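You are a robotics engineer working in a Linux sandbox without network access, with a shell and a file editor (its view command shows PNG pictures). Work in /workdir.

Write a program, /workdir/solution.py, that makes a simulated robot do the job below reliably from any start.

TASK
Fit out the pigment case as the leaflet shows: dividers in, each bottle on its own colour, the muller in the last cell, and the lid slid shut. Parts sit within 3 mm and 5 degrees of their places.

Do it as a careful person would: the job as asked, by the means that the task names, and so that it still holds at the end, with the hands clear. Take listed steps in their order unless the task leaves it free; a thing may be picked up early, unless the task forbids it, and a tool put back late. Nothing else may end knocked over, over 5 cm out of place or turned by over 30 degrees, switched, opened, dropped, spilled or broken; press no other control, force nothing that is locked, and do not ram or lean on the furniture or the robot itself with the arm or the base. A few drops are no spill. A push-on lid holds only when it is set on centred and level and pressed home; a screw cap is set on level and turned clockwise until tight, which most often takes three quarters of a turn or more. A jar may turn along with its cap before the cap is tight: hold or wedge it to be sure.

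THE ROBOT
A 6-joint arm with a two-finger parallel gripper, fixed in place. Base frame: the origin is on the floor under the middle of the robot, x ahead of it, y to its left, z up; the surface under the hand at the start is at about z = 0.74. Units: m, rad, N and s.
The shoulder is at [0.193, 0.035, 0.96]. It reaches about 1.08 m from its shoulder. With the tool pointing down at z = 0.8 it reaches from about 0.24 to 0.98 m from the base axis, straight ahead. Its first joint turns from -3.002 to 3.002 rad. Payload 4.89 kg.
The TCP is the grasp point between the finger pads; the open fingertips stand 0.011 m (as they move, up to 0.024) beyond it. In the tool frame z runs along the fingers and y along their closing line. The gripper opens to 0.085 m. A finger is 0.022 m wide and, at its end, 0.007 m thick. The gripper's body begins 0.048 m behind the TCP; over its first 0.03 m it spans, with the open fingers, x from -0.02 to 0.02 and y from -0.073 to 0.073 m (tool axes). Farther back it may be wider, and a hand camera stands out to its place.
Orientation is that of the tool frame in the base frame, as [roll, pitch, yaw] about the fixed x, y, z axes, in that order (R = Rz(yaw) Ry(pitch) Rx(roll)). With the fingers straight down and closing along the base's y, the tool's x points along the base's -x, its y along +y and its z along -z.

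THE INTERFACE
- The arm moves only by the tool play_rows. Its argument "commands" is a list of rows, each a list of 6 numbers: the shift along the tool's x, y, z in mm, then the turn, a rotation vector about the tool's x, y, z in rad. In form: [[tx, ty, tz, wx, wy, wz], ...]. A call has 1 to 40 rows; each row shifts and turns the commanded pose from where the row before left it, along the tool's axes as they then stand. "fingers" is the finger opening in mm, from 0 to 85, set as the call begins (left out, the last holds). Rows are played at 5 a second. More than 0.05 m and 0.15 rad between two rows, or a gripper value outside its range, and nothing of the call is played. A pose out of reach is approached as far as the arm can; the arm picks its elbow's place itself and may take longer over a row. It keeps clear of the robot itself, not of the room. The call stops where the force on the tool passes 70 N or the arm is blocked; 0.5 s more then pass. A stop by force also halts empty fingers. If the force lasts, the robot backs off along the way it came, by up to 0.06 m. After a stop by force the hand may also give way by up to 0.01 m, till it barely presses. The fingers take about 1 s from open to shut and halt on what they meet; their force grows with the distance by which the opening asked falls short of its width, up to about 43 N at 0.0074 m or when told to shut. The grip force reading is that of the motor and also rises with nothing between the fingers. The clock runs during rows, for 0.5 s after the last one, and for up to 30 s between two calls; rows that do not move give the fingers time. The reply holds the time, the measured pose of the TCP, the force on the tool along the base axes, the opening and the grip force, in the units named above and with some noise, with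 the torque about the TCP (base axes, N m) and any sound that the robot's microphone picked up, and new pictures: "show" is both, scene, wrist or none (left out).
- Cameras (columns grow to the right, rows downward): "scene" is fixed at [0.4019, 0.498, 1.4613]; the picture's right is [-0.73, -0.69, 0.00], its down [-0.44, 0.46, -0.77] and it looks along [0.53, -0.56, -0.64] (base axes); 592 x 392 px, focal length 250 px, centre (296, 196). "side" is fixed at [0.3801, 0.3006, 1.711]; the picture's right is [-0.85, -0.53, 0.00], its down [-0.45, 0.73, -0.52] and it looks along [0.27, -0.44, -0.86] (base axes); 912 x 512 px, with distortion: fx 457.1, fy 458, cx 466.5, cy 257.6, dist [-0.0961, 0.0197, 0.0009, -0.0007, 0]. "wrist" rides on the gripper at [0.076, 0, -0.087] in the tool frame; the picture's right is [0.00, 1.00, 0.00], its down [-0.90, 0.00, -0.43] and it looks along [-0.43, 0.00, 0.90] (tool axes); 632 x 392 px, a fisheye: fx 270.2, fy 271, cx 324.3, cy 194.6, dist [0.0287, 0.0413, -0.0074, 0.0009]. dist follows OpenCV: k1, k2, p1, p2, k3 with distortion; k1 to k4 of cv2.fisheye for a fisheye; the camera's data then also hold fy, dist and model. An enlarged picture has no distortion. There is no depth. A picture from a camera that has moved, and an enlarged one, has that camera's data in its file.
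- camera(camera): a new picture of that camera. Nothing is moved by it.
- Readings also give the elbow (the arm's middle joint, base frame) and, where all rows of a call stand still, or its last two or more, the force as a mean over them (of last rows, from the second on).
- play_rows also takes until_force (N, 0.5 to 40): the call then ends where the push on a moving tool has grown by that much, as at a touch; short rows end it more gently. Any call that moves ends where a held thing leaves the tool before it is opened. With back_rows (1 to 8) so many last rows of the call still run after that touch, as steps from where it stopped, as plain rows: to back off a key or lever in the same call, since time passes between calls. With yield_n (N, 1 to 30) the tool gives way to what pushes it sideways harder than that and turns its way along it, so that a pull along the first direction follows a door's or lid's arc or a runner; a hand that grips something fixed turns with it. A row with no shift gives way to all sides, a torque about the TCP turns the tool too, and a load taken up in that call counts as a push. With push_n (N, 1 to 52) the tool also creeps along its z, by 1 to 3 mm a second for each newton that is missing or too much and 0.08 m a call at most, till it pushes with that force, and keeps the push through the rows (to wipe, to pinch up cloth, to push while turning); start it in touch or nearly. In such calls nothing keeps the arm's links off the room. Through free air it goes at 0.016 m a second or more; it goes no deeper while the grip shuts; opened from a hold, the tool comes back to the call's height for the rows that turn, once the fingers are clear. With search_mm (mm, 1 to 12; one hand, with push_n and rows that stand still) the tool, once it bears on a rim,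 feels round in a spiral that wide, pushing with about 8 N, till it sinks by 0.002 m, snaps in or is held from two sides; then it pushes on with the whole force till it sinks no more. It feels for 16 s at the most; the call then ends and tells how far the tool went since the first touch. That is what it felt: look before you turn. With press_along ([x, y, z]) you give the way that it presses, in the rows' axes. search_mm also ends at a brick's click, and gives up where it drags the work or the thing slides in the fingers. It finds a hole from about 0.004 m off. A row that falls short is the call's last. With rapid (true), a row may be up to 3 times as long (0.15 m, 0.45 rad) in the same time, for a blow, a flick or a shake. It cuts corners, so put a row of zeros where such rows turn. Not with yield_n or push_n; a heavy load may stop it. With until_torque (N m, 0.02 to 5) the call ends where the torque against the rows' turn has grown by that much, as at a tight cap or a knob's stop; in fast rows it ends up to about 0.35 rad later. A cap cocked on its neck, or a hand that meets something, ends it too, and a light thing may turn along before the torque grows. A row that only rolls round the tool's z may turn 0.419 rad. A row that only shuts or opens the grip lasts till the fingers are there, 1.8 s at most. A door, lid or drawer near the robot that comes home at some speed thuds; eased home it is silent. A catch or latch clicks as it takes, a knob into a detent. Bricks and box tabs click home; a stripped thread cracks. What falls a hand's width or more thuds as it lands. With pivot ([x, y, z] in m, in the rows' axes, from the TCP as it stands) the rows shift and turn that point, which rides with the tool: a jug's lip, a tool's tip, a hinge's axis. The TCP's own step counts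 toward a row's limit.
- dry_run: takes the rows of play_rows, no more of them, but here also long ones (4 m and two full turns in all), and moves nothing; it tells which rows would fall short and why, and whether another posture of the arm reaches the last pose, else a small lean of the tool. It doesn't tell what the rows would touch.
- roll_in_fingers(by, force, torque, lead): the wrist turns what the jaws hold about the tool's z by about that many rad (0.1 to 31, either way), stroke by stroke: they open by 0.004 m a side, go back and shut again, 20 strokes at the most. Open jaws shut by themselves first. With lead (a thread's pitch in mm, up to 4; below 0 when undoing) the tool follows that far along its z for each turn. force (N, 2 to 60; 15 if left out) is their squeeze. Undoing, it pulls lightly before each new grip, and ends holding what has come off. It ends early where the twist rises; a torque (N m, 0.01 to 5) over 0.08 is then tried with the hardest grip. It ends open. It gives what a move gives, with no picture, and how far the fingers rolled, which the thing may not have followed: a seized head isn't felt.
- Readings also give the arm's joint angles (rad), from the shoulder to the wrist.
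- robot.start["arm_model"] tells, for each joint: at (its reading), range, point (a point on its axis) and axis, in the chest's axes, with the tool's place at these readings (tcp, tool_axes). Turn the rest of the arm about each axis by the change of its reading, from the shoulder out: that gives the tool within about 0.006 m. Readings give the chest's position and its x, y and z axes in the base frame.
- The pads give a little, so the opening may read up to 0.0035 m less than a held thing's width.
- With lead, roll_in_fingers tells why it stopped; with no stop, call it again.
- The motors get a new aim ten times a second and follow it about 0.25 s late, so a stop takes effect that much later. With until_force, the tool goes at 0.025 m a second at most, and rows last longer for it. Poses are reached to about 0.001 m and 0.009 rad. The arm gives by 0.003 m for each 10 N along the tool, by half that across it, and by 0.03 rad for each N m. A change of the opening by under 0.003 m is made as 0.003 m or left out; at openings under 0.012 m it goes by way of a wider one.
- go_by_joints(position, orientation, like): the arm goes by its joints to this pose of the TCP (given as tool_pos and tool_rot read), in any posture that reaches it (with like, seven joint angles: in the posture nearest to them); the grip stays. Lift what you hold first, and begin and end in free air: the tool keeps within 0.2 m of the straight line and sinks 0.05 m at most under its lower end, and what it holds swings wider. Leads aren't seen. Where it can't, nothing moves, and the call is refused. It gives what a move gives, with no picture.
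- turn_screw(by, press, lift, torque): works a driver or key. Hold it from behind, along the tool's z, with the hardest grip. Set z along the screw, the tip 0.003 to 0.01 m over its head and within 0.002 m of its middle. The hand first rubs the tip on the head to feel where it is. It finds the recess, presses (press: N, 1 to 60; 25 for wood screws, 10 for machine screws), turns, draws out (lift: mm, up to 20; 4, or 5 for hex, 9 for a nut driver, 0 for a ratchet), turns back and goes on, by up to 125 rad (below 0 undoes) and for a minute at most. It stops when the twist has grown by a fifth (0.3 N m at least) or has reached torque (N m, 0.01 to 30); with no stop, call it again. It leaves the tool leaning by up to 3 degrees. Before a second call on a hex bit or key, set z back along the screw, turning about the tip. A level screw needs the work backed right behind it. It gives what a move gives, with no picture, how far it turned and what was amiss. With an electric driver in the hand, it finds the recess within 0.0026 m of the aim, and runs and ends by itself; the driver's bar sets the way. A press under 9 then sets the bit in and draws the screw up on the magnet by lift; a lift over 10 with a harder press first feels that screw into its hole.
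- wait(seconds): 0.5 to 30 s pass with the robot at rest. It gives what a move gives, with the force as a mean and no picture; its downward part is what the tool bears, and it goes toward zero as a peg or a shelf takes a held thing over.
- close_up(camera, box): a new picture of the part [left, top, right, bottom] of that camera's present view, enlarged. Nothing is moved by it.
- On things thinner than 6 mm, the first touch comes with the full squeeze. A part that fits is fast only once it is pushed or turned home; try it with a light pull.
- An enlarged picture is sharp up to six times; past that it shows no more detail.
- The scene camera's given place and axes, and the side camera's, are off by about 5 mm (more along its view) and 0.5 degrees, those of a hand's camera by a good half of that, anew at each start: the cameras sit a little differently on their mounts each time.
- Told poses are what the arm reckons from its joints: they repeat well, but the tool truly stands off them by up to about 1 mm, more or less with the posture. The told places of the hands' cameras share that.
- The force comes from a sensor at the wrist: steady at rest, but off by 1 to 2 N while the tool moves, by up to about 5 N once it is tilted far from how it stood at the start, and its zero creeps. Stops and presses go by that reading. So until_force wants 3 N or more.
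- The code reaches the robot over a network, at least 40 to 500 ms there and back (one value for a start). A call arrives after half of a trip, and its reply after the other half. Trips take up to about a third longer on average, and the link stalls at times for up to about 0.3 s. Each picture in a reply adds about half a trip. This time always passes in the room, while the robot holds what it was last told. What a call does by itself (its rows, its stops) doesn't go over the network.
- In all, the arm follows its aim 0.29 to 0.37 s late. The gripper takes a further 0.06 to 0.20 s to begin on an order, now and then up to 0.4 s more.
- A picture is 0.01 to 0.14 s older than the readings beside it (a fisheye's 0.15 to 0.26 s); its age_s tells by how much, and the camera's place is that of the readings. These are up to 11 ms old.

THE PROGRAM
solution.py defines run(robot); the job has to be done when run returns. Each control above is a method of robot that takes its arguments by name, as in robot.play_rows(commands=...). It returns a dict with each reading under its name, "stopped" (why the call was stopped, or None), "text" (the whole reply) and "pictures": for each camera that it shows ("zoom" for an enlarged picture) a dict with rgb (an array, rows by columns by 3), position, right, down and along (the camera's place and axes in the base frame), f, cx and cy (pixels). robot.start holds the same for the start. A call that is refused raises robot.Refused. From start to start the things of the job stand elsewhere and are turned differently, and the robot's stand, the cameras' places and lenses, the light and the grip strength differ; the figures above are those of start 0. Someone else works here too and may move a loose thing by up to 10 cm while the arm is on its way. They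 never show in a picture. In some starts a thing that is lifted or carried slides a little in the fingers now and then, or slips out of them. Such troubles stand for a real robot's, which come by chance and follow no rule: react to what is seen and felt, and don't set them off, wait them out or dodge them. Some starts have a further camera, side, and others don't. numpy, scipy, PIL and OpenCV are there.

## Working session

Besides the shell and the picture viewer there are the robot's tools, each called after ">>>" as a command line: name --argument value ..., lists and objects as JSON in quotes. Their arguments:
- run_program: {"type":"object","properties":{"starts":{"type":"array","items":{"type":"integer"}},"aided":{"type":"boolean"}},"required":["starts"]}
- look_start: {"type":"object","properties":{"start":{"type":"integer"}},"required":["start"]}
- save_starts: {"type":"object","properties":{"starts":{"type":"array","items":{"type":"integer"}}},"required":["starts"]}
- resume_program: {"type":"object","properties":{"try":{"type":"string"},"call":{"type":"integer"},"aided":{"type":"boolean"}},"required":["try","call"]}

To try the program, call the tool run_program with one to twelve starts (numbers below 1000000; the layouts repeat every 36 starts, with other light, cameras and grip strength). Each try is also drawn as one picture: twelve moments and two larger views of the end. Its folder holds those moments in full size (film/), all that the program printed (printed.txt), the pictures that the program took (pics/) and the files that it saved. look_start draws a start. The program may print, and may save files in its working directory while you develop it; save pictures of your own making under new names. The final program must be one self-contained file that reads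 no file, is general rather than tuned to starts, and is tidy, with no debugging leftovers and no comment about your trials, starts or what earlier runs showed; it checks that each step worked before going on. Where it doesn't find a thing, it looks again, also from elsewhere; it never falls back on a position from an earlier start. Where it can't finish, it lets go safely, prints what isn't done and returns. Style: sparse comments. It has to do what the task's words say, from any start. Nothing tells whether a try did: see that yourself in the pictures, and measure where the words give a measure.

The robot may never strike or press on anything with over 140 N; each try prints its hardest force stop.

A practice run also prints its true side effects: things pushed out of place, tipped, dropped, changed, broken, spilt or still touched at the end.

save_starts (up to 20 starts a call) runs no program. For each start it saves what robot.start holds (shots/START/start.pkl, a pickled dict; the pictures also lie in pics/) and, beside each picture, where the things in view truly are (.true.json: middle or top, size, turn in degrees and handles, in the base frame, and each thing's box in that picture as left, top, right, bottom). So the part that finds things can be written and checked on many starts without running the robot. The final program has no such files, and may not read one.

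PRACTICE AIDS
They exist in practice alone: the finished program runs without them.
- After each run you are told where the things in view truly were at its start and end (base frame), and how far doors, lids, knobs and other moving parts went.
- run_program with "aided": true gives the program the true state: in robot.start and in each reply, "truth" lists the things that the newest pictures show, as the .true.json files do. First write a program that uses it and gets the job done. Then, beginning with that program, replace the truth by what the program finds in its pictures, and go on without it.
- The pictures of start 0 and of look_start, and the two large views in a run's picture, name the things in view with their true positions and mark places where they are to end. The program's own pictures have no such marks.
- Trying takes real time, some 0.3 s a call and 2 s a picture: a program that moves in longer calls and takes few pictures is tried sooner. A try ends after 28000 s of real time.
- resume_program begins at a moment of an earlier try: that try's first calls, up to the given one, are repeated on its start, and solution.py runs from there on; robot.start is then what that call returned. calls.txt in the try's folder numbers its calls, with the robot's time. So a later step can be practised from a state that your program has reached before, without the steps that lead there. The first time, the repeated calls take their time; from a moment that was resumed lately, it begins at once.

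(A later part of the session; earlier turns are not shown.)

```bash
cd /workdir; python3 - <<'E'
import json,glob
seen=set()
for s in [2,5,9,16,23]:
    for f in glob.glob(f'shots/{s}/pics/*.true.json'):
        for t in json.load(open(f))['things']:
            if 'pigm' in t['name']: print(s,f[-20:],t)
E
python3 - <<'E'
from PIL import Image
ims=[Image.open(f'/workdir/shots/{s}/pics/000_scene.png') for s in range(12)]
print([i.size for i in ims])
W=Image.new('RGB',(592*3,392*4))
for k,i in enumerate(ims): W.paste(i,(592*(k%3),392*(k//3)))
W.save('/workdir/pics/m1.png')
E
```

```text
2 /000_wrist.true.json {'name': 'pigment case', 'centre': [0.849, -0.27, 0.79], 'size': [0.229, 0.123, 0.076], 'yaw': -90.0, 'tilt': 0, 'foot_top_z': [0.752, 0.828], 'box': [166, 270, 299, 351]}
2 s/000_side.true.json {'name': 'pigment case', 'centre': [0.849, -0.27, 0.79], 'size': [0.229, 0.123, 0.076], 'yaw': -90.0, 'tilt': 0, 'foot_top_z': [0.752, 0.828], 'box': [435, 200, 581, 332]}
2 /000_scene.true.json {'name': 'pigment case', 'centre': [0.849, -0.27, 0.79], 'size': [0.229, 0.123, 0.076], 'yaw': -90.0, 'tilt': 0, 'foot_top_z': [0.752, 0.828], 'box': [198, 167, 279, 226]}
5 /000_wrist.true.json {'name': 'pigment case work board', 'centre': [0.759, -0.25, 0.752], 'size': [0.8, 0.3, 0.025], 'yaw': -90.0, 'tilt': 0, 'foot_top_z': [0.74, 0.765], 'box': [155, 227, 551, 330]}
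5 s/000_side.true.json {'name': 'pigment case work board', 'centre': [0.759, -0.25, 0.752], 'size': [0.8, 0.3, 0.025], 'yaw': -90.0, 'tilt': 0, 'foot_top_z': [0.74, 0.765], 'box': [296, 143, 726, 431]}
5 /000_scene.true.json {'name': 'pigment case work board', 'centre': [0.759, -0.25, 0.752], 'size': [0.8, 0.3, 0.025], 'yaw': -90.0, 'tilt': 0, 'foot_top_z': [0.74, 0.765], 'box': [302, 145, 466, 253]}
9 /000_wrist.true.json {'name': 'pigment case work board', 'centre': [0.466, -0.607, 0.752], 'size': [0.8, 0.3, 0.025], 'yaw': -135.0, 'tilt': 0, 'foot_top_z': [0.74, 0.765], 'box': [91, 40, 443, 356]}
9 /000_wrist.true.json {'name': 'pigment case', 'centre': [0.515, -0.614, 0.79], 'size': [0.229, 0.123, 0.076], 'yaw': -135.0, 'tilt': 0, 'foot_top_z': [0.752, 0.828], 'box': [208, 244, 346, 359]}
9 s/000_side.true.json {'name': 'pigment case work board', 'centre': [0.466, -0.607, 0.752], 'size': [0.8, 0.3, 0.025], 'yaw': -135.0, 'tilt': 0, 'foot_top_z': [0.74, 0.765], 'box': [253, 155, 624, 451]}
9 s/000_side.true.json {'name': 'pigment case', 'centre': [0.515, -0.614, 0.79], 'size': [0.229, 0.123, 0.076], 'yaw': -135.0, 'tilt': 0, 'foot_top_z': [0.752, 0.828], 'box': [372, 194, 499, 308]}
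9 /000_scene.true.json {'name': 'pigment case work board', 'centre': [0.466, -0.607, 0.752], 'size': [0.8, 0.3, 0.025], 'yaw': -135.0, 'tilt': 0, 'foot_top_z': [0.74, 0.765], 'box': [166, 147, 488, 302]}
9 /000_scene.true.json {'name': 'pigment case', 'centre': [0.515, -0.614, 0.79], 'size': [0.229, 0.123, 0.076], 'yaw': -135.0, 'tilt': 0, 'foot_top_z': [0.752, 0.828], 'box': [292, 205, 398, 272]}
16 /000_wrist.true.json {'name': 'pigment case', 'centre': [0.749, -0.22, 0.79], 'size': [0.229, 0.123, 0.076], 'yaw': -90.0, 'tilt': 0, 'foot_top_z': [0.752, 0.828], 'box': [105, 191, 261, 285]}
16 /000_wrist.true.json {'name': 'pigment case work board', 'centre': [0.709, -0.25, 0.752], 'size': [0.8, 0.3, 0.025], 'yaw': -90.0, 'tilt': 0, 'foot_top_z': [0.74, 0.765], 'box': [13, 106, 427, 274]}
16 s/000_side.true.json {'name': 'pigment case', 'centre': [0.749, -0.22, 0.79], 'size': [0.229, 0.123, 0.076], 'yaw': -90.0, 'tilt': 0, 'foot_top_z': [0.752, 0.828], 'box': [444, 182, 593, 317]}
16 s/000_side.true.json {'name': 'pigment case work board', 'centre': [0.709, -0.25, 0.752], 'size': [0.8, 0.3, 0.025], 'yaw': -90.0, 'tilt': 0, 'foot_top_z': [0.74, 0.765], 'box': [304, 136, 758, 507]}
16 /000_scene.true.json {'name': 'pigment case', 'centre': [0.749, -0.22, 0.79], 'size': [0.229, 0.123, 0.076], 'yaw': -90.0, 'tilt': 0, 'foot_top_z': [0.752, 0.828], 'box': [159, 236, 237, 285]}
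16 /000_scene.true.json {'name': 'pigment case work board', 'centre': [0.709, -0.25, 0.752], 'size': [0.8, 0.3, 0.025], 'yaw': -90.0, 'tilt': 0, 'foot_top_z': [0.74, 0.765], 'box': [77, 230, 316, 348]}
23 /000_wrist.true.json {'name': 'pigment case work board', 'centre': [0.537, 0.395, 0.752], 'size': [0.8, 0.3, 0.025], 'yaw': -45.0, 'tilt': 0, 'foot_top_z': [0.74, 0.765], 'box': [246, -139, 649, 291]}
23 /000_wrist.true.json {'name': 'pigment case', 'centre': [0.544, 0.445, 0.79], 'size': [0.229, 0.123, 0.076], 'yaw': -45.0, 'tilt': 0, 'foot_top_z': [0.752, 0.828], 'box': [420, 15, 593, 203]}
23 s/000_side.true.json {'name': 'pigment case work board', 'centre': [0.537, 0.395, 0.752], 'size': [0.8, 0.3, 0.025], 'yaw': -45.0, 'tilt': 0, 'foot_top_z': [0.74, 0.765], 'box': [264, 153, 591, 479]}
23 s/000_side.true.json {'name': 'pigment case', 'centre': [0.544, 0.445, 0.79], 'size': [0.229, 0.123, 0.076], 'yaw': -45.0, 'tilt': 0, 'foot_top_z': [0.752, 0.828], 'box': [370, 203, 486, 323]}
23 /000_scene.true.json {'name': 'pigment case work board', 'centre': [0.537, 0.395, 0.752], 'size': [0.8, 0.3, 0.025], 'yaw': -45.0, 'tilt': 0, 'foot_top_z': [0.74, 0.765], 'box': [128, 149, 258, 386]}
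23 /000_scene.true.json {'name': 'pigment case', 'centre': [0.544, 0.445, 0.79], 'size': [0.229, 0.123, 0.076], 'yaw': -45.0, 'tilt': 0, 'foot_top_z': [0.752, 0.828], 'box': [135, 205, 195, 285]}
[(592, 392), (592, 392), (592, 392), (592, 392), (592, 392), (592, 392), (592, 392), (592, 392), (592, 392), (592, 392), (592, 392), (592, 392)]
```

View /workdir/pics/m1.png

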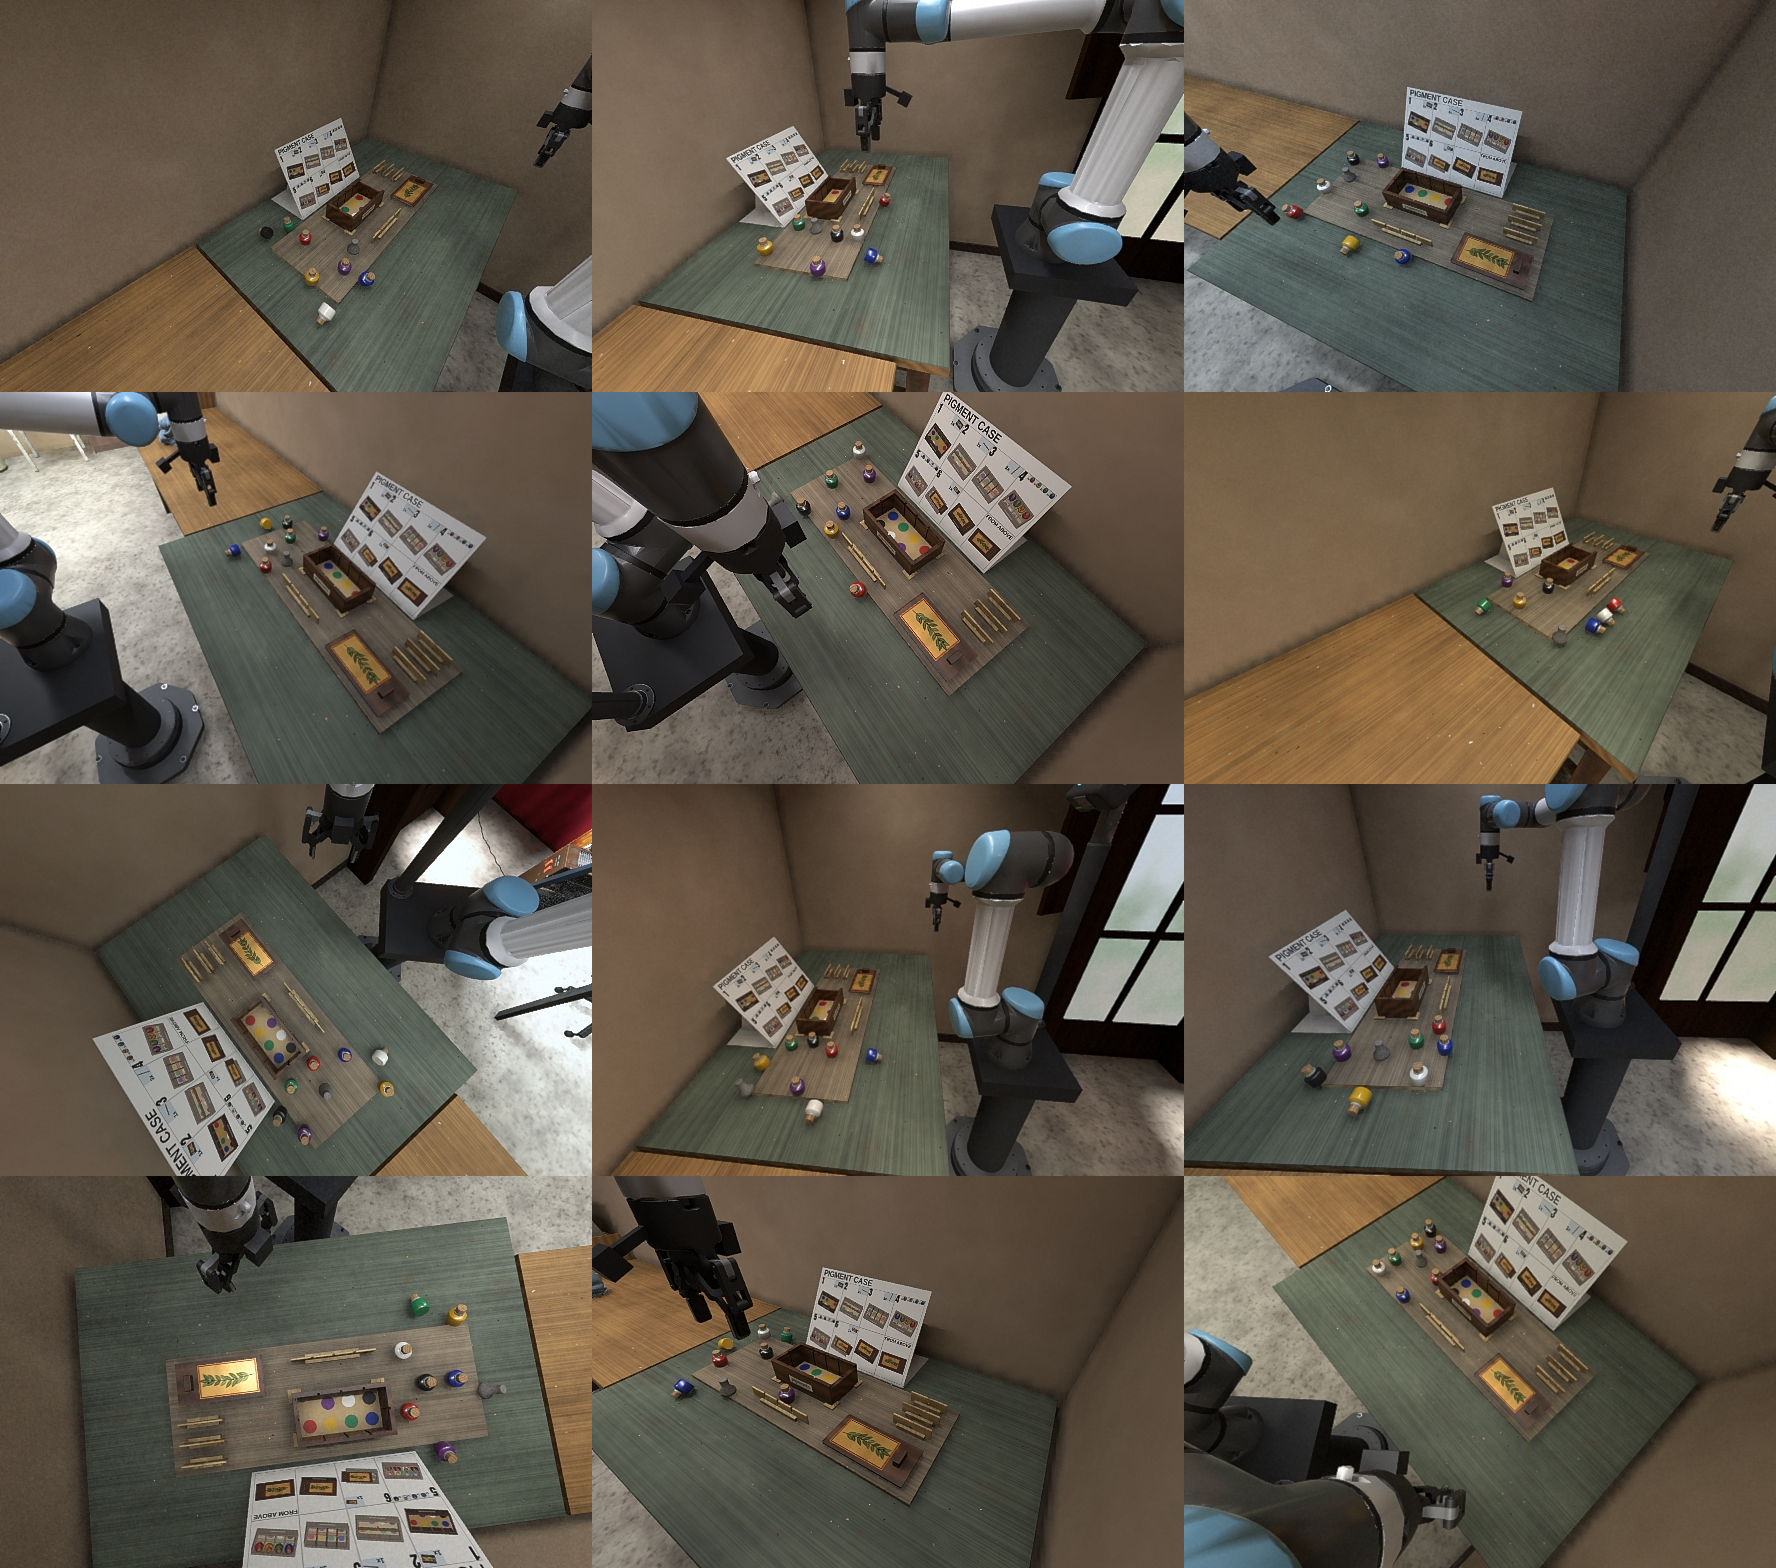

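```bash
cd /workdir; mkdir -p dev; cat > dev/base.py <<'E'
import numpy as np, cv2, pickle
from scipy.spatial.transform import Rotation as Rot

def down(yaw):
    """Tool pointing down; the camera side (tool x) points along yaw."""
    c, s = np.cos(yaw), np.sin(yaw)
    return np.array([[c, s, 0], [s, -c, 0], [0, 0, -1.0]])

class Arm:
    def __init__(self, robot):
        self.robot = robot
        self.take(robot.start)
        self.cp, self.cR = self.p.copy(), self.R.copy()
        self.n = 0
    def take(self, r):
        self.r = r
        self.p = np.array(r['tool_pos']); self.R = Rot.from_euler('xyz', r['tool_rot']).as_matrix()
        return r
    def move(self, p, R=None, step=0.045, turn=0.14, **kw):
        p = np.array(p, float); R = self.cR if R is None else R
        w = Rot.from_matrix(self.cR.T @ R).as_rotvec()
        n = int(max(1, np.ceil(np.linalg.norm(p - self.cp) / step), np.ceil(np.linalg.norm(w) / turn)))
        rows = []
        for i in range(n):
            Ri = self.cR @ Rot.from_rotvec(w * i / n).as_matrix()
            rows.append([*(Ri.T @ (p - self.cp) / n * 1000), *(w / n)])
        for i in range(0, n, 40):
            r = self.take(self.robot.play_rows(commands=[[float(v) for v in q] for q in rows[i:i+40]], **kw))
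        self.cp, self.cR = p, R
        print('move', p.round(4), '->', self.p, 'rot err', Rot.from_matrix(self.R.T@R).as_rotvec().round(4), r['stopped'], r['contact_force'], r['finger_gap'], r['time'])
        return r
    def save(self, pic, name):
        cv2.imwrite(name + '.png', pic['rgb'][..., ::-1])
        pickle.dump(pic, open(name + '.pkl', 'wb'))
    def zoom(self, box, name, cam='wrist'):
        r = self.robot.close_up(camera=cam, box=[int(b) for b in box])
        pic = r['pictures']['zoom']
        print(name, {k: (v if k != 'rgb' else v.shape) for k, v in pic.items()})
        self.save(pic, name)
    def shot(self, name, cam='wrist'):
        r = self.robot.camera(camera=cam)
        self.save(r['pictures'][cam], name)

CAM = np.array([0.076, 0, -0.087]); PITCH = np.arcsin(0.4307)
def look_pose(target, dist, az, el):
    """camera looks at target along heading az, downward by el"""
    a = np.array([np.cos(az)*np.cos(el), np.sin(az)*np.cos(el), -np.sin(el)])
    R = down(az + np.pi) @ Rot.from_rotvec([0, -(np.pi/2 - el - PITCH), 0]).as_matrix()
    c = np.array(target) - a*dist
    return c - R @ CAM, R
E
cat > dev/e1.py <<'E'
def run(robot):
    a = Arm(robot)
    a.zoom([215,80,345,200],'leaf_scene','scene')
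    r=a.move([0.6,-0.27,1.05], down(np.pi))
    print(r['text'])
    a.move(*look_pose([0.99,-0.27,0.98],0.42,0,np.radians(25)))
    a.shot('w_leaf')
    a.zoom([174,0,474,200],'leaf1')
    a.move([0.80,-0.27,0.98], down(0.01))
    a.shot('w_case')
    a.zoom([224,20,424,160],'case1')
E
cat dev/base.py dev/e1.py > solution.py
```

```text
(no output)
```

>>> run_program --starts '[2]'

```text
start 2: the program ran to its end; ended at 10 s after 8 calls; force stops 0; side effects: none; picture: runs/004_start2/film.png
truly, at the start (base frame, m): long divider middle [0.704, -0.27, 0.772], turned -90.0 degrees; short divider middle [0.929, -0.615, 0.772], turned -90.0 degrees; short divider middle [0.879, -0.615, 0.772], turned -90.0 degrees; short divider middle [0.829, -0.615, 0.772], turned -90.0 degrees; ultramarine bottle middle [0.636, -0.313, 0.771], turned 102.0 degrees; malachite bottle middle [0.733, -0.094, 0.778], turned -77.0 degrees; yellow ochre bottle middle [0.608, -0.14, 0.761], turned 87.0 degrees; cinnabar bottle middle [0.642, 0.117, 0.771], turned 73.0 degrees; vine black bottle middle [0.924, 0.093, 0.778], turned 152.0 degrees; chalk white bottle middle [0.766, 0.092, 0.778], turned 110.0 degrees; violet earth bottle middle [0.954, -0.024, 0.778], turned 104.0 degrees; stone muller middle [0.845, 0.051, 0.778], turned 111.0 degrees; sliding lid middle [0.729, -0.56, 0.773], turned -90.0 degrees; pigment case middle [0.849, -0.27, 0.79], turned -90.0 degrees
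truly, at the end (base frame, m): long divider middle [0.704, -0.27, 0.772], turned -90.0 degrees; short divider middle [0.929, -0.615, 0.772], turned -90.0 degrees; short divider middle [0.879, -0.615, 0.772], turned -90.0 degrees; short divider middle [0.829, -0.615, 0.772], turned -90.0 degrees; ultramarine bottle middle [0.636, -0.313, 0.771], turned 102.0 degrees; malachite bottle middle [0.733, -0.094, 0.778], turned -77.0 degrees; yellow ochre bottle middle [0.608, -0.14, 0.761], turned 87.0 degrees; cinnabar bottle middle [0.642, 0.117, 0.771], turned 73.0 degrees; vine black bottle middle [0.924, 0.093, 0.778], turned 152.0 degrees; chalk white bottle middle [0.766, 0.092, 0.778], turned 110.0 degrees; violet earth bottle middle [0.954, -0.024, 0.778], turned 104.0 degrees; stone muller middle [0.845, 0.051, 0.778], turned 111.0 degrees; sliding lid middle [0.729, -0.56, 0.773], turned -90.0 degrees; pigment case middle [0.849, -0.27, 0.79], turned -90.0 degrees; pigment case work board middle [0.809, -0.3, 0.752], turned -90.0 degrees; pigment case leaflet middle [1.069, -0.3, 0.873], turned -90.0 degrees
leaf_scene {'position': array([ 0.4021, -0.6492,  1.4608]), 'right': array([ 0.3537, -0.9354,  0.    ]), 'down': array([-0.7256, -0.2744, -0.6311]), 'along': array([ 0.5903,  0.2232, -0.7757]), 'f': 841.6, 'cx': 348.3, 'cy': 378.9, 'age_s': 0.098, 'rgb': (392, 592, 3)}
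move [ 0.6  -0.27  1.05] -> [ 0.6006 -0.2704  1.0497] rot err [ 0.0016 -0.002   0.0016] None [0.2, 0.3, 0.3] 0.0851 1.9
time: 1.9
tool_pos: [0.6006, -0.2704, 1.0497]
tool_rot: [3.14, -0.002, -3.14]
contact_force: [0.2, 0.3, 0.3]
ft_torque: [-0.05, 0.03, 0.01]
finger_gap: 0.0851
finger_force: 0.0
joint angles: [-0.688, 0.251, 0.0, 1.524, 1.773, 1.571, -0.689]
elbow: [0.146, -0.0621, 1.372]
joints allow a turn about the tool's z of: [3.665, -2.269]
chest position: [-0.0, 0.0, 0.96]
chest axes: [[1.0, -0.0001, 0.0], [0.0001, 1.0, 0.0], [0.0, 0.0, 1.0]]
move [ 0.7233 -0.27    1.1387] -> [ 0.7234 -0.2699  1.139 ] rot err [-0.004  -0.0032 -0.0005] None [-1.4, 1.2, -1.5] 0.0851 3.8
leaf1 {'position': array([ 0.6093, -0.27  ,  1.1576]), 'right': array([ 0.0026,  1.    , -0.0029]), 'down': array([0.4241, 0.0016, 0.9057]), 'along': array([ 0.9057, -0.0036, -0.4241]), 'f': 435.4, 'cx': 316.5, 'cy': 515.5, 'age_s': 0.157, 'rgb': (632, 632, 3)}
move [ 0.8  -0.27  0.98] -> [ 0.8001 -0.2705  0.9798] rot err [ 0.0036 -0.      0.002 ] None [-0.1, 0.1, 0.4] 0.0851 9.4
case1 {'position': array([ 0.8763, -0.2695,  1.0665]), 'right': array([ 0.0128, -0.9999,  0.0043]), 'down': array([-0.9024, -0.0097,  0.4308]), 'along': array([-0.4307, -0.0093, -0.9025]), 'f': 716.6, 'cx': 316.8, 'cy': 636.8, 'age_s': 0.179, 'rgb': (632, 632, 3)}
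```

```bash
cd /workdir; ls -R runs/004_start2; cat runs/004_start2/calls.txt | cut -c1-200
```

```text
runs/004_start2:
calls.txt
case1.pkl
case1.png
film
film.png
leaf1.pkl
leaf1.png
leaf_scene.pkl
leaf_scene.png
pics
printed.txt
solution.py
w_case.pkl
w_case.png
w_leaf.pkl
w_leaf.png

runs/004_start2/film:
00_0s.png
01_0s.png
02_0s.png
03_9s.png
04_9s.png
05_9s.png
06_9s.png
07_9s.png
08_9s.png
09_10s.png
10_10s.png
11_10s.png

runs/004_start2/pics:
000_scene.json
000_scene.png
000_side.json
000_side.png
000_wrist.json
000_wrist.png
001_zoom.json
001_zoom.png
004_wrist.json
004_wrist.png
005_zoom.json
005_zoom.png
008_wrist.json
008_wrist.png
009_zoom.json
009_zoom.png
1 0.1 s close_up
2 1.9 s play_rows
3 3.8 s play_rows
4 3.9 s camera
5 4.0 s close_up
6 9.4 s play_rows
7 9.5 s camera
8 9.6 s close_up
```

View /workdir/runs/004_start2/film.png

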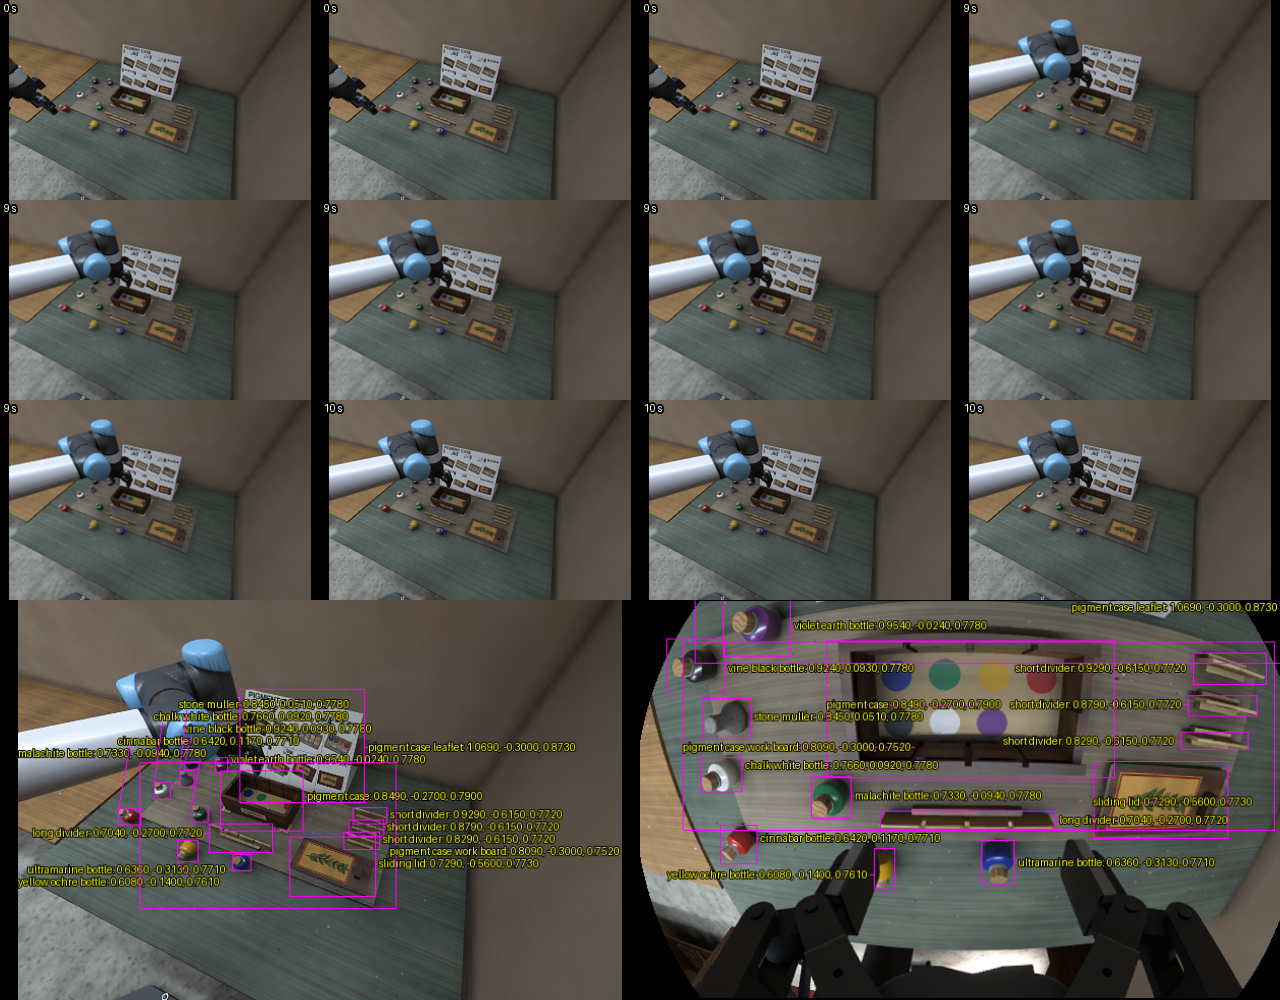

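```bash
cd /workdir; cat > dev/mont.py <<'E'
import sys
from PIL import Image, ImageDraw
def mont(files,out,cols=2,size=None,gamma=1.0):
    ims=[Image.open(f).convert('RGB') for f in files]
    if size: ims=[i.resize((size,int(i.height*size/i.width)),Image.LANCZOS) for i in ims]
    if gamma!=1: ims=[i.point(lambda v:int(255*(v/255)**gamma)) for i in ims]
    w=max(i.width for i in ims);h=max(i.height for i in ims)
    rows=(len(ims)+cols-1)//cols
    W=Image.new('RGB',(w*cols,h*rows))
    d=ImageDraw.Draw(W)
    for k,i in enumerate(ims):
        W.paste(i,(w*(k%cols),h*(k//cols))); d.text((w*(k%cols)+3,h*(k//cols)+3),files[k][-28:],fill=(255,255,0))
    W.save(out)
if __name__=='__main__':
    mont(sys.argv[4:],'/workdir/pics/m.png',int(sys.argv[1]),int(sys.argv[2]) or None,float(sys.argv[3]))
E
python3 dev/mont.py 2 0 0.8 runs/004_start2/{leaf1,case1}.png
```

```text
(no output)
```

View /workdir/pics/m.png

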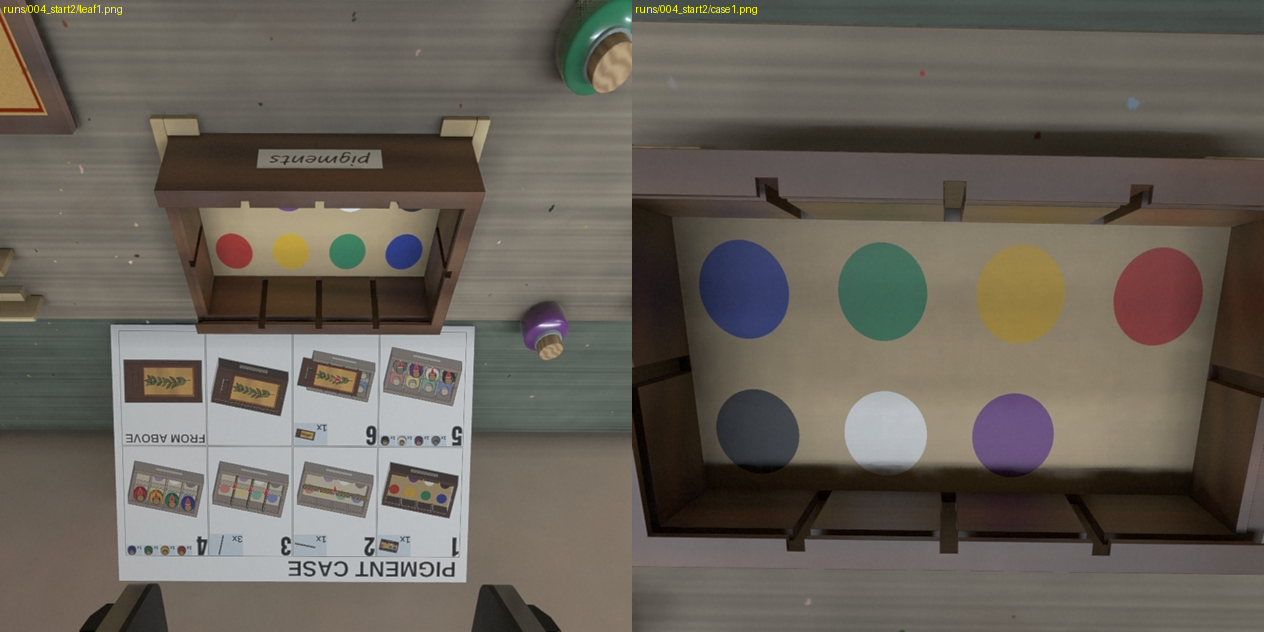

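```bash
cd /workdir; cat >> dev/base.py <<'E'

def project(pic, P):
    P = np.asarray(P, float)
    q = (P - pic['position']) @ np.array([pic['right'], pic['down'], pic['along']]).T
    x, y, z = q[..., 0], q[..., 1], q[..., 2]
    m = pic.get('model')
    if m == 'fisheye':
        r = np.hypot(x, y) + 1e-12; t = np.arctan2(r, z); k = pic['dist']
        d = t * (1 + k[0]*t**2 + k[1]*t**4 + k[2]*t**6 + k[3]*t**8)
        x, y = x / r * d, y / r * d
    else:
        x, y = x / z, y / z
        if m == 'radial':
            k1, k2, p1, p2, k3 = pic['dist']; r2 = x*x + y*y; g = 1 + k1*r2 + k2*r2**2 + k3*r2**3
            x, y = x*g + 2*p1*x*y + p2*(r2 + 2*x*x), y*g + p1*(r2 + 2*y*y) + 2*p2*x*y
    return np.stack([pic['cx'] + pic['f'] * x, pic['cy'] + pic.get('fy', pic['f']) * y], -1)

def wrist_now(a):
    s = a.robot.start; pic = dict(s['pictures']['wrist'])
    R0 = Rot.from_euler('xyz', s['tool_rot']).as_matrix(); D = a.R @ R0.T
    pic['position'] = a.p + D @ (pic['position'] - s['tool_pos'])
    for k in ('right', 'down', 'along'): pic[k] = D @ pic[k]
    return pic

def zoom_at(a, P, half, name):
    pic = wrist_now(a); u = project(pic, P)
    h = max(half / np.linalg.norm(np.array(P) - pic['position']) * pic['f'], 20)
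    a.zoom([max(u[0]-h, 0), max(u[1]-h, 0), min(u[0]+h, 631), min(u[1]+h, 391)], name)
E
cat > dev/e1.py <<'E'
def run(robot):
    a = Arm(robot)
    d=np.radians
    r=a.move([0.6,-0.27,1.05], down(np.pi))
    a.move(*look_pose([1.05,-0.30,0.98],0.33,0,d(15)))
    for i,y in enumerate([-0.2,-0.4]):
        zoom_at(a,[1.05,y,0.87],0.12,f'leaf{i}')
    # long divider
    a.move(*look_pose([0.76,-0.27,0.80],0.30,0,d(40)))
    zoom_at(a,[0.704,-0.27,0.77],0.12,'long')
    a.move(*look_pose([0.90,-0.615,0.80],0.30,0,d(40)))
    zoom_at(a,[0.87,-0.615,0.77],0.08,'short')
    a.move(*look_pose([0.78,-0.56,0.80],0.30,0,d(40)))
    zoom_at(a,[0.729,-0.56,0.77],0.12,'lid')
    a.move([0.75,-0.4,1.05])
    a.move(*look_pose([0.849,-0.33,0.84],0.25,d(90),d(40)))
    zoom_at(a,[0.849,-0.37,0.81],0.07,'case_open')
    zoom_at(a,[0.849,-0.16,0.81],0.07,'case_far')
    a.move([0.75,-0.4,1.05],down(np.pi))
    a.move(*look_pose([0.82,0.07,0.80],0.25,0,d(35)))
    zoom_at(a,[0.766,0.092,0.778],0.04,'white')
    zoom_at(a,[0.845,0.051,0.778],0.04,'muller')
    a.move(*look_pose([0.66,-0.14,0.78],0.27,0,d(50)))
    zoom_at(a,[0.608,-0.14,0.761],0.04,'yellow')
    a.zoom([0,0,592,392],'grip','scene')
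    a.move([0.6,-0.14,1.0],down(np.pi))
E
cat dev/base.py dev/e1.py > solution.py
```

```text
(no output)
```

>>> run_program --starts '[2]' --aided true

```text
start 2: the program crashed; ended at 22 s after 17 calls; force stops 0; side effects: none; picture: runs/005_start2/film.png
truly, at the start (base frame, m): long divider middle [0.704, -0.27, 0.772], turned -90.0 degrees; short divider middle [0.929, -0.615, 0.772], turned -90.0 degrees; short divider middle [0.879, -0.615, 0.772], turned -90.0 degrees; short divider middle [0.829, -0.615, 0.772], turned -90.0 degrees; ultramarine bottle middle [0.636, -0.313, 0.771], turned 102.0 degrees; malachite bottle middle [0.733, -0.094, 0.778], turned -77.0 degrees; yellow ochre bottle middle [0.608, -0.14, 0.761], turned 87.0 degrees; cinnabar bottle middle [0.642, 0.117, 0.771], turned 73.0 degrees; vine black bottle middle [0.924, 0.093, 0.778], turned 152.0 degrees; chalk white bottle middle [0.766, 0.092, 0.778], turned 110.0 degrees; violet earth bottle middle [0.954, -0.024, 0.778], turned 104.0 degrees; stone muller middle [0.845, 0.051, 0.778], turned 111.0 degrees; sliding lid middle [0.729, -0.56, 0.773], turned -90.0 degrees; pigment case middle [0.849, -0.27, 0.79], turned -90.0 degrees
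truly, at the end (base frame, m): long divider middle [0.704, -0.27, 0.772], turned -90.0 degrees; short divider middle [0.929, -0.615, 0.772], turned -90.0 degrees; short divider middle [0.879, -0.615, 0.772], turned -90.0 degrees; short divider middle [0.829, -0.615, 0.772], turned -90.0 degrees; ultramarine bottle middle [0.636, -0.313, 0.771], turned 102.0 degrees; malachite bottle middle [0.733, -0.094, 0.778], turned -77.0 degrees; yellow ochre bottle middle [0.608, -0.14, 0.761], turned 87.0 degrees; cinnabar bottle middle [0.642, 0.117, 0.771], turned 73.0 degrees; vine black bottle middle [0.924, 0.093, 0.778], turned 152.0 degrees; chalk white bottle middle [0.766, 0.092, 0.778], turned 110.0 degrees; violet earth bottle middle [0.954, -0.024, 0.778], turned 104.0 degrees; stone muller middle [0.845, 0.051, 0.778], turned 111.0 degrees; sliding lid middle [0.729, -0.56, 0.773], turned -90.0 degrees; pigment case middle [0.849, -0.27, 0.79], turned -90.0 degrees; pigment case leaflet middle [1.069, -0.3, 0.873], turned -90.0 degrees; pigment case work board middle [0.809, -0.3, 0.752], turned -90.0 degrees
-01]), 'along': array([ 0.7645,  0.0014, -0.6446]), 'f': 1094.0, 'cx': 319.5, 'cy': 485.0, 'age_s': 0.155, 'rgb': (632, 632, 3)}
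move [ 0.6554 -0.56    0.9452] -> [ 0.6564 -0.5598  0.9461] rot err [-0.0018  0.0036 -0.0005] None [-0.6, 0.4, -0.7] 0.0851 10.2
lid {'position': array([ 0.5504, -0.5602,  0.9934]), 'right': array([-5.0e-04,  1.0e+00, -2.6e-03]), 'down': array([0.6418, 0.0023, 0.7669]), 'along': array([ 0.7669, -0.0013, -0.6418]), 'f': 629.2, 'cx': 315.2, 'cy': 475.9, 'age_s': 0.159, 'rgb': (632, 632, 3)}
move [ 0.75 -0.4   1.05] -> [ 0.7503 -0.4003  1.0503] rot err [-0.0008  0.0006 -0.0005] None [-0.9, 0.6, -1.3] 0.0851 13.0
move [ 0.849  -0.4163  0.953 ] -> [ 0.8248 -0.4127  0.9759] rot err [-0.1585 -0.004  -0.3417] None [0.9, 0.6, -0.3] 0.0851 15.8
case_open {'position': array([ 0.7856, -0.5108,  1.0229]), 'right': array([-0.9303,  0.3668, -0.0013]), 'down': array([0.2361, 0.6017, 0.7631]), 'along': array([ 0.2807,  0.7095, -0.6463]), 'f': 1069.2, 'cx': 344.7, 'cy': 609.4, 'age_s': 0.168, 'rgb': (632, 632, 3)}
case_far {'position': array([ 0.7854, -0.5108,  1.0231]), 'right': array([-0.9302,  0.367 , -0.0014]), 'down': array([0.2361, 0.6014, 0.7633]), 'along': array([ 0.2809,  0.7097, -0.6461]), 'f': 1755.1, 'cx': -4.8, 'cy': 32.0, 'age_s': 0.175, 'rgb': (632, 632, 3)}
move [ 0.75 -0.4   1.05] -> [ 0.7387 -0.3612  1.0725] rot err [-0.001   0.0029 -0.3776] None [0.4, 0.3, 0.3] 0.0851 19.3
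move [0.7242 0.07   0.9051] -> [0.8872 0.0859 0.9273] rot err [-1.880e-01  1.000e-04 -3.295e-01] None [-1.1, 0.0, -0.9] 0.0851 22.2
Traceback (most recent call last):
  File "solution.py", line 99, in run
    zoom_at(a,[0.766,0.092,0.778],0.04,'white')
    ~~~~~~~^^^^^^^^^^^^^^^^^^^^^^^^^^^^^^^^^^^^
  File "solution.py", line 78, in zoom_at
    a.zoom([max(u[0]-h, 0), max(u[1]-h, 0), min(u[0]+h, 631), min(u[1]+h, 391)], name)
    ~~~~~~^^^^^^^^^^^^^^^^^^^^^^^^^^^^^^^^^^^^^^^^^^^^^^^^^^^^^^^^^^^^^^^^^^^^^^^^^^^^
  File "solution.py", line 36, in zoom
    r = self.robot.close_up(camera=cam, box=[int(b) for b in box])
Refused: -29 is not a number from 0 to 392
```

```bash
cd /workdir; python3 - <<'E'
from PIL import Image
for i in (0,1): Image.open(f'runs/005_start2/leaf{i}.png').rotate(180).save(f'pics/leaf{i}.png')
E
python3 dev/mont.py 2 900 0.8 pics/leaf{0,1}.png; cp pics/m.png pics/m1.png; python3 dev/mont.py 3 0 0.7 runs/005_start2/{long,short,lid,case_open,case_far}.png
```

```text
(no output)
```

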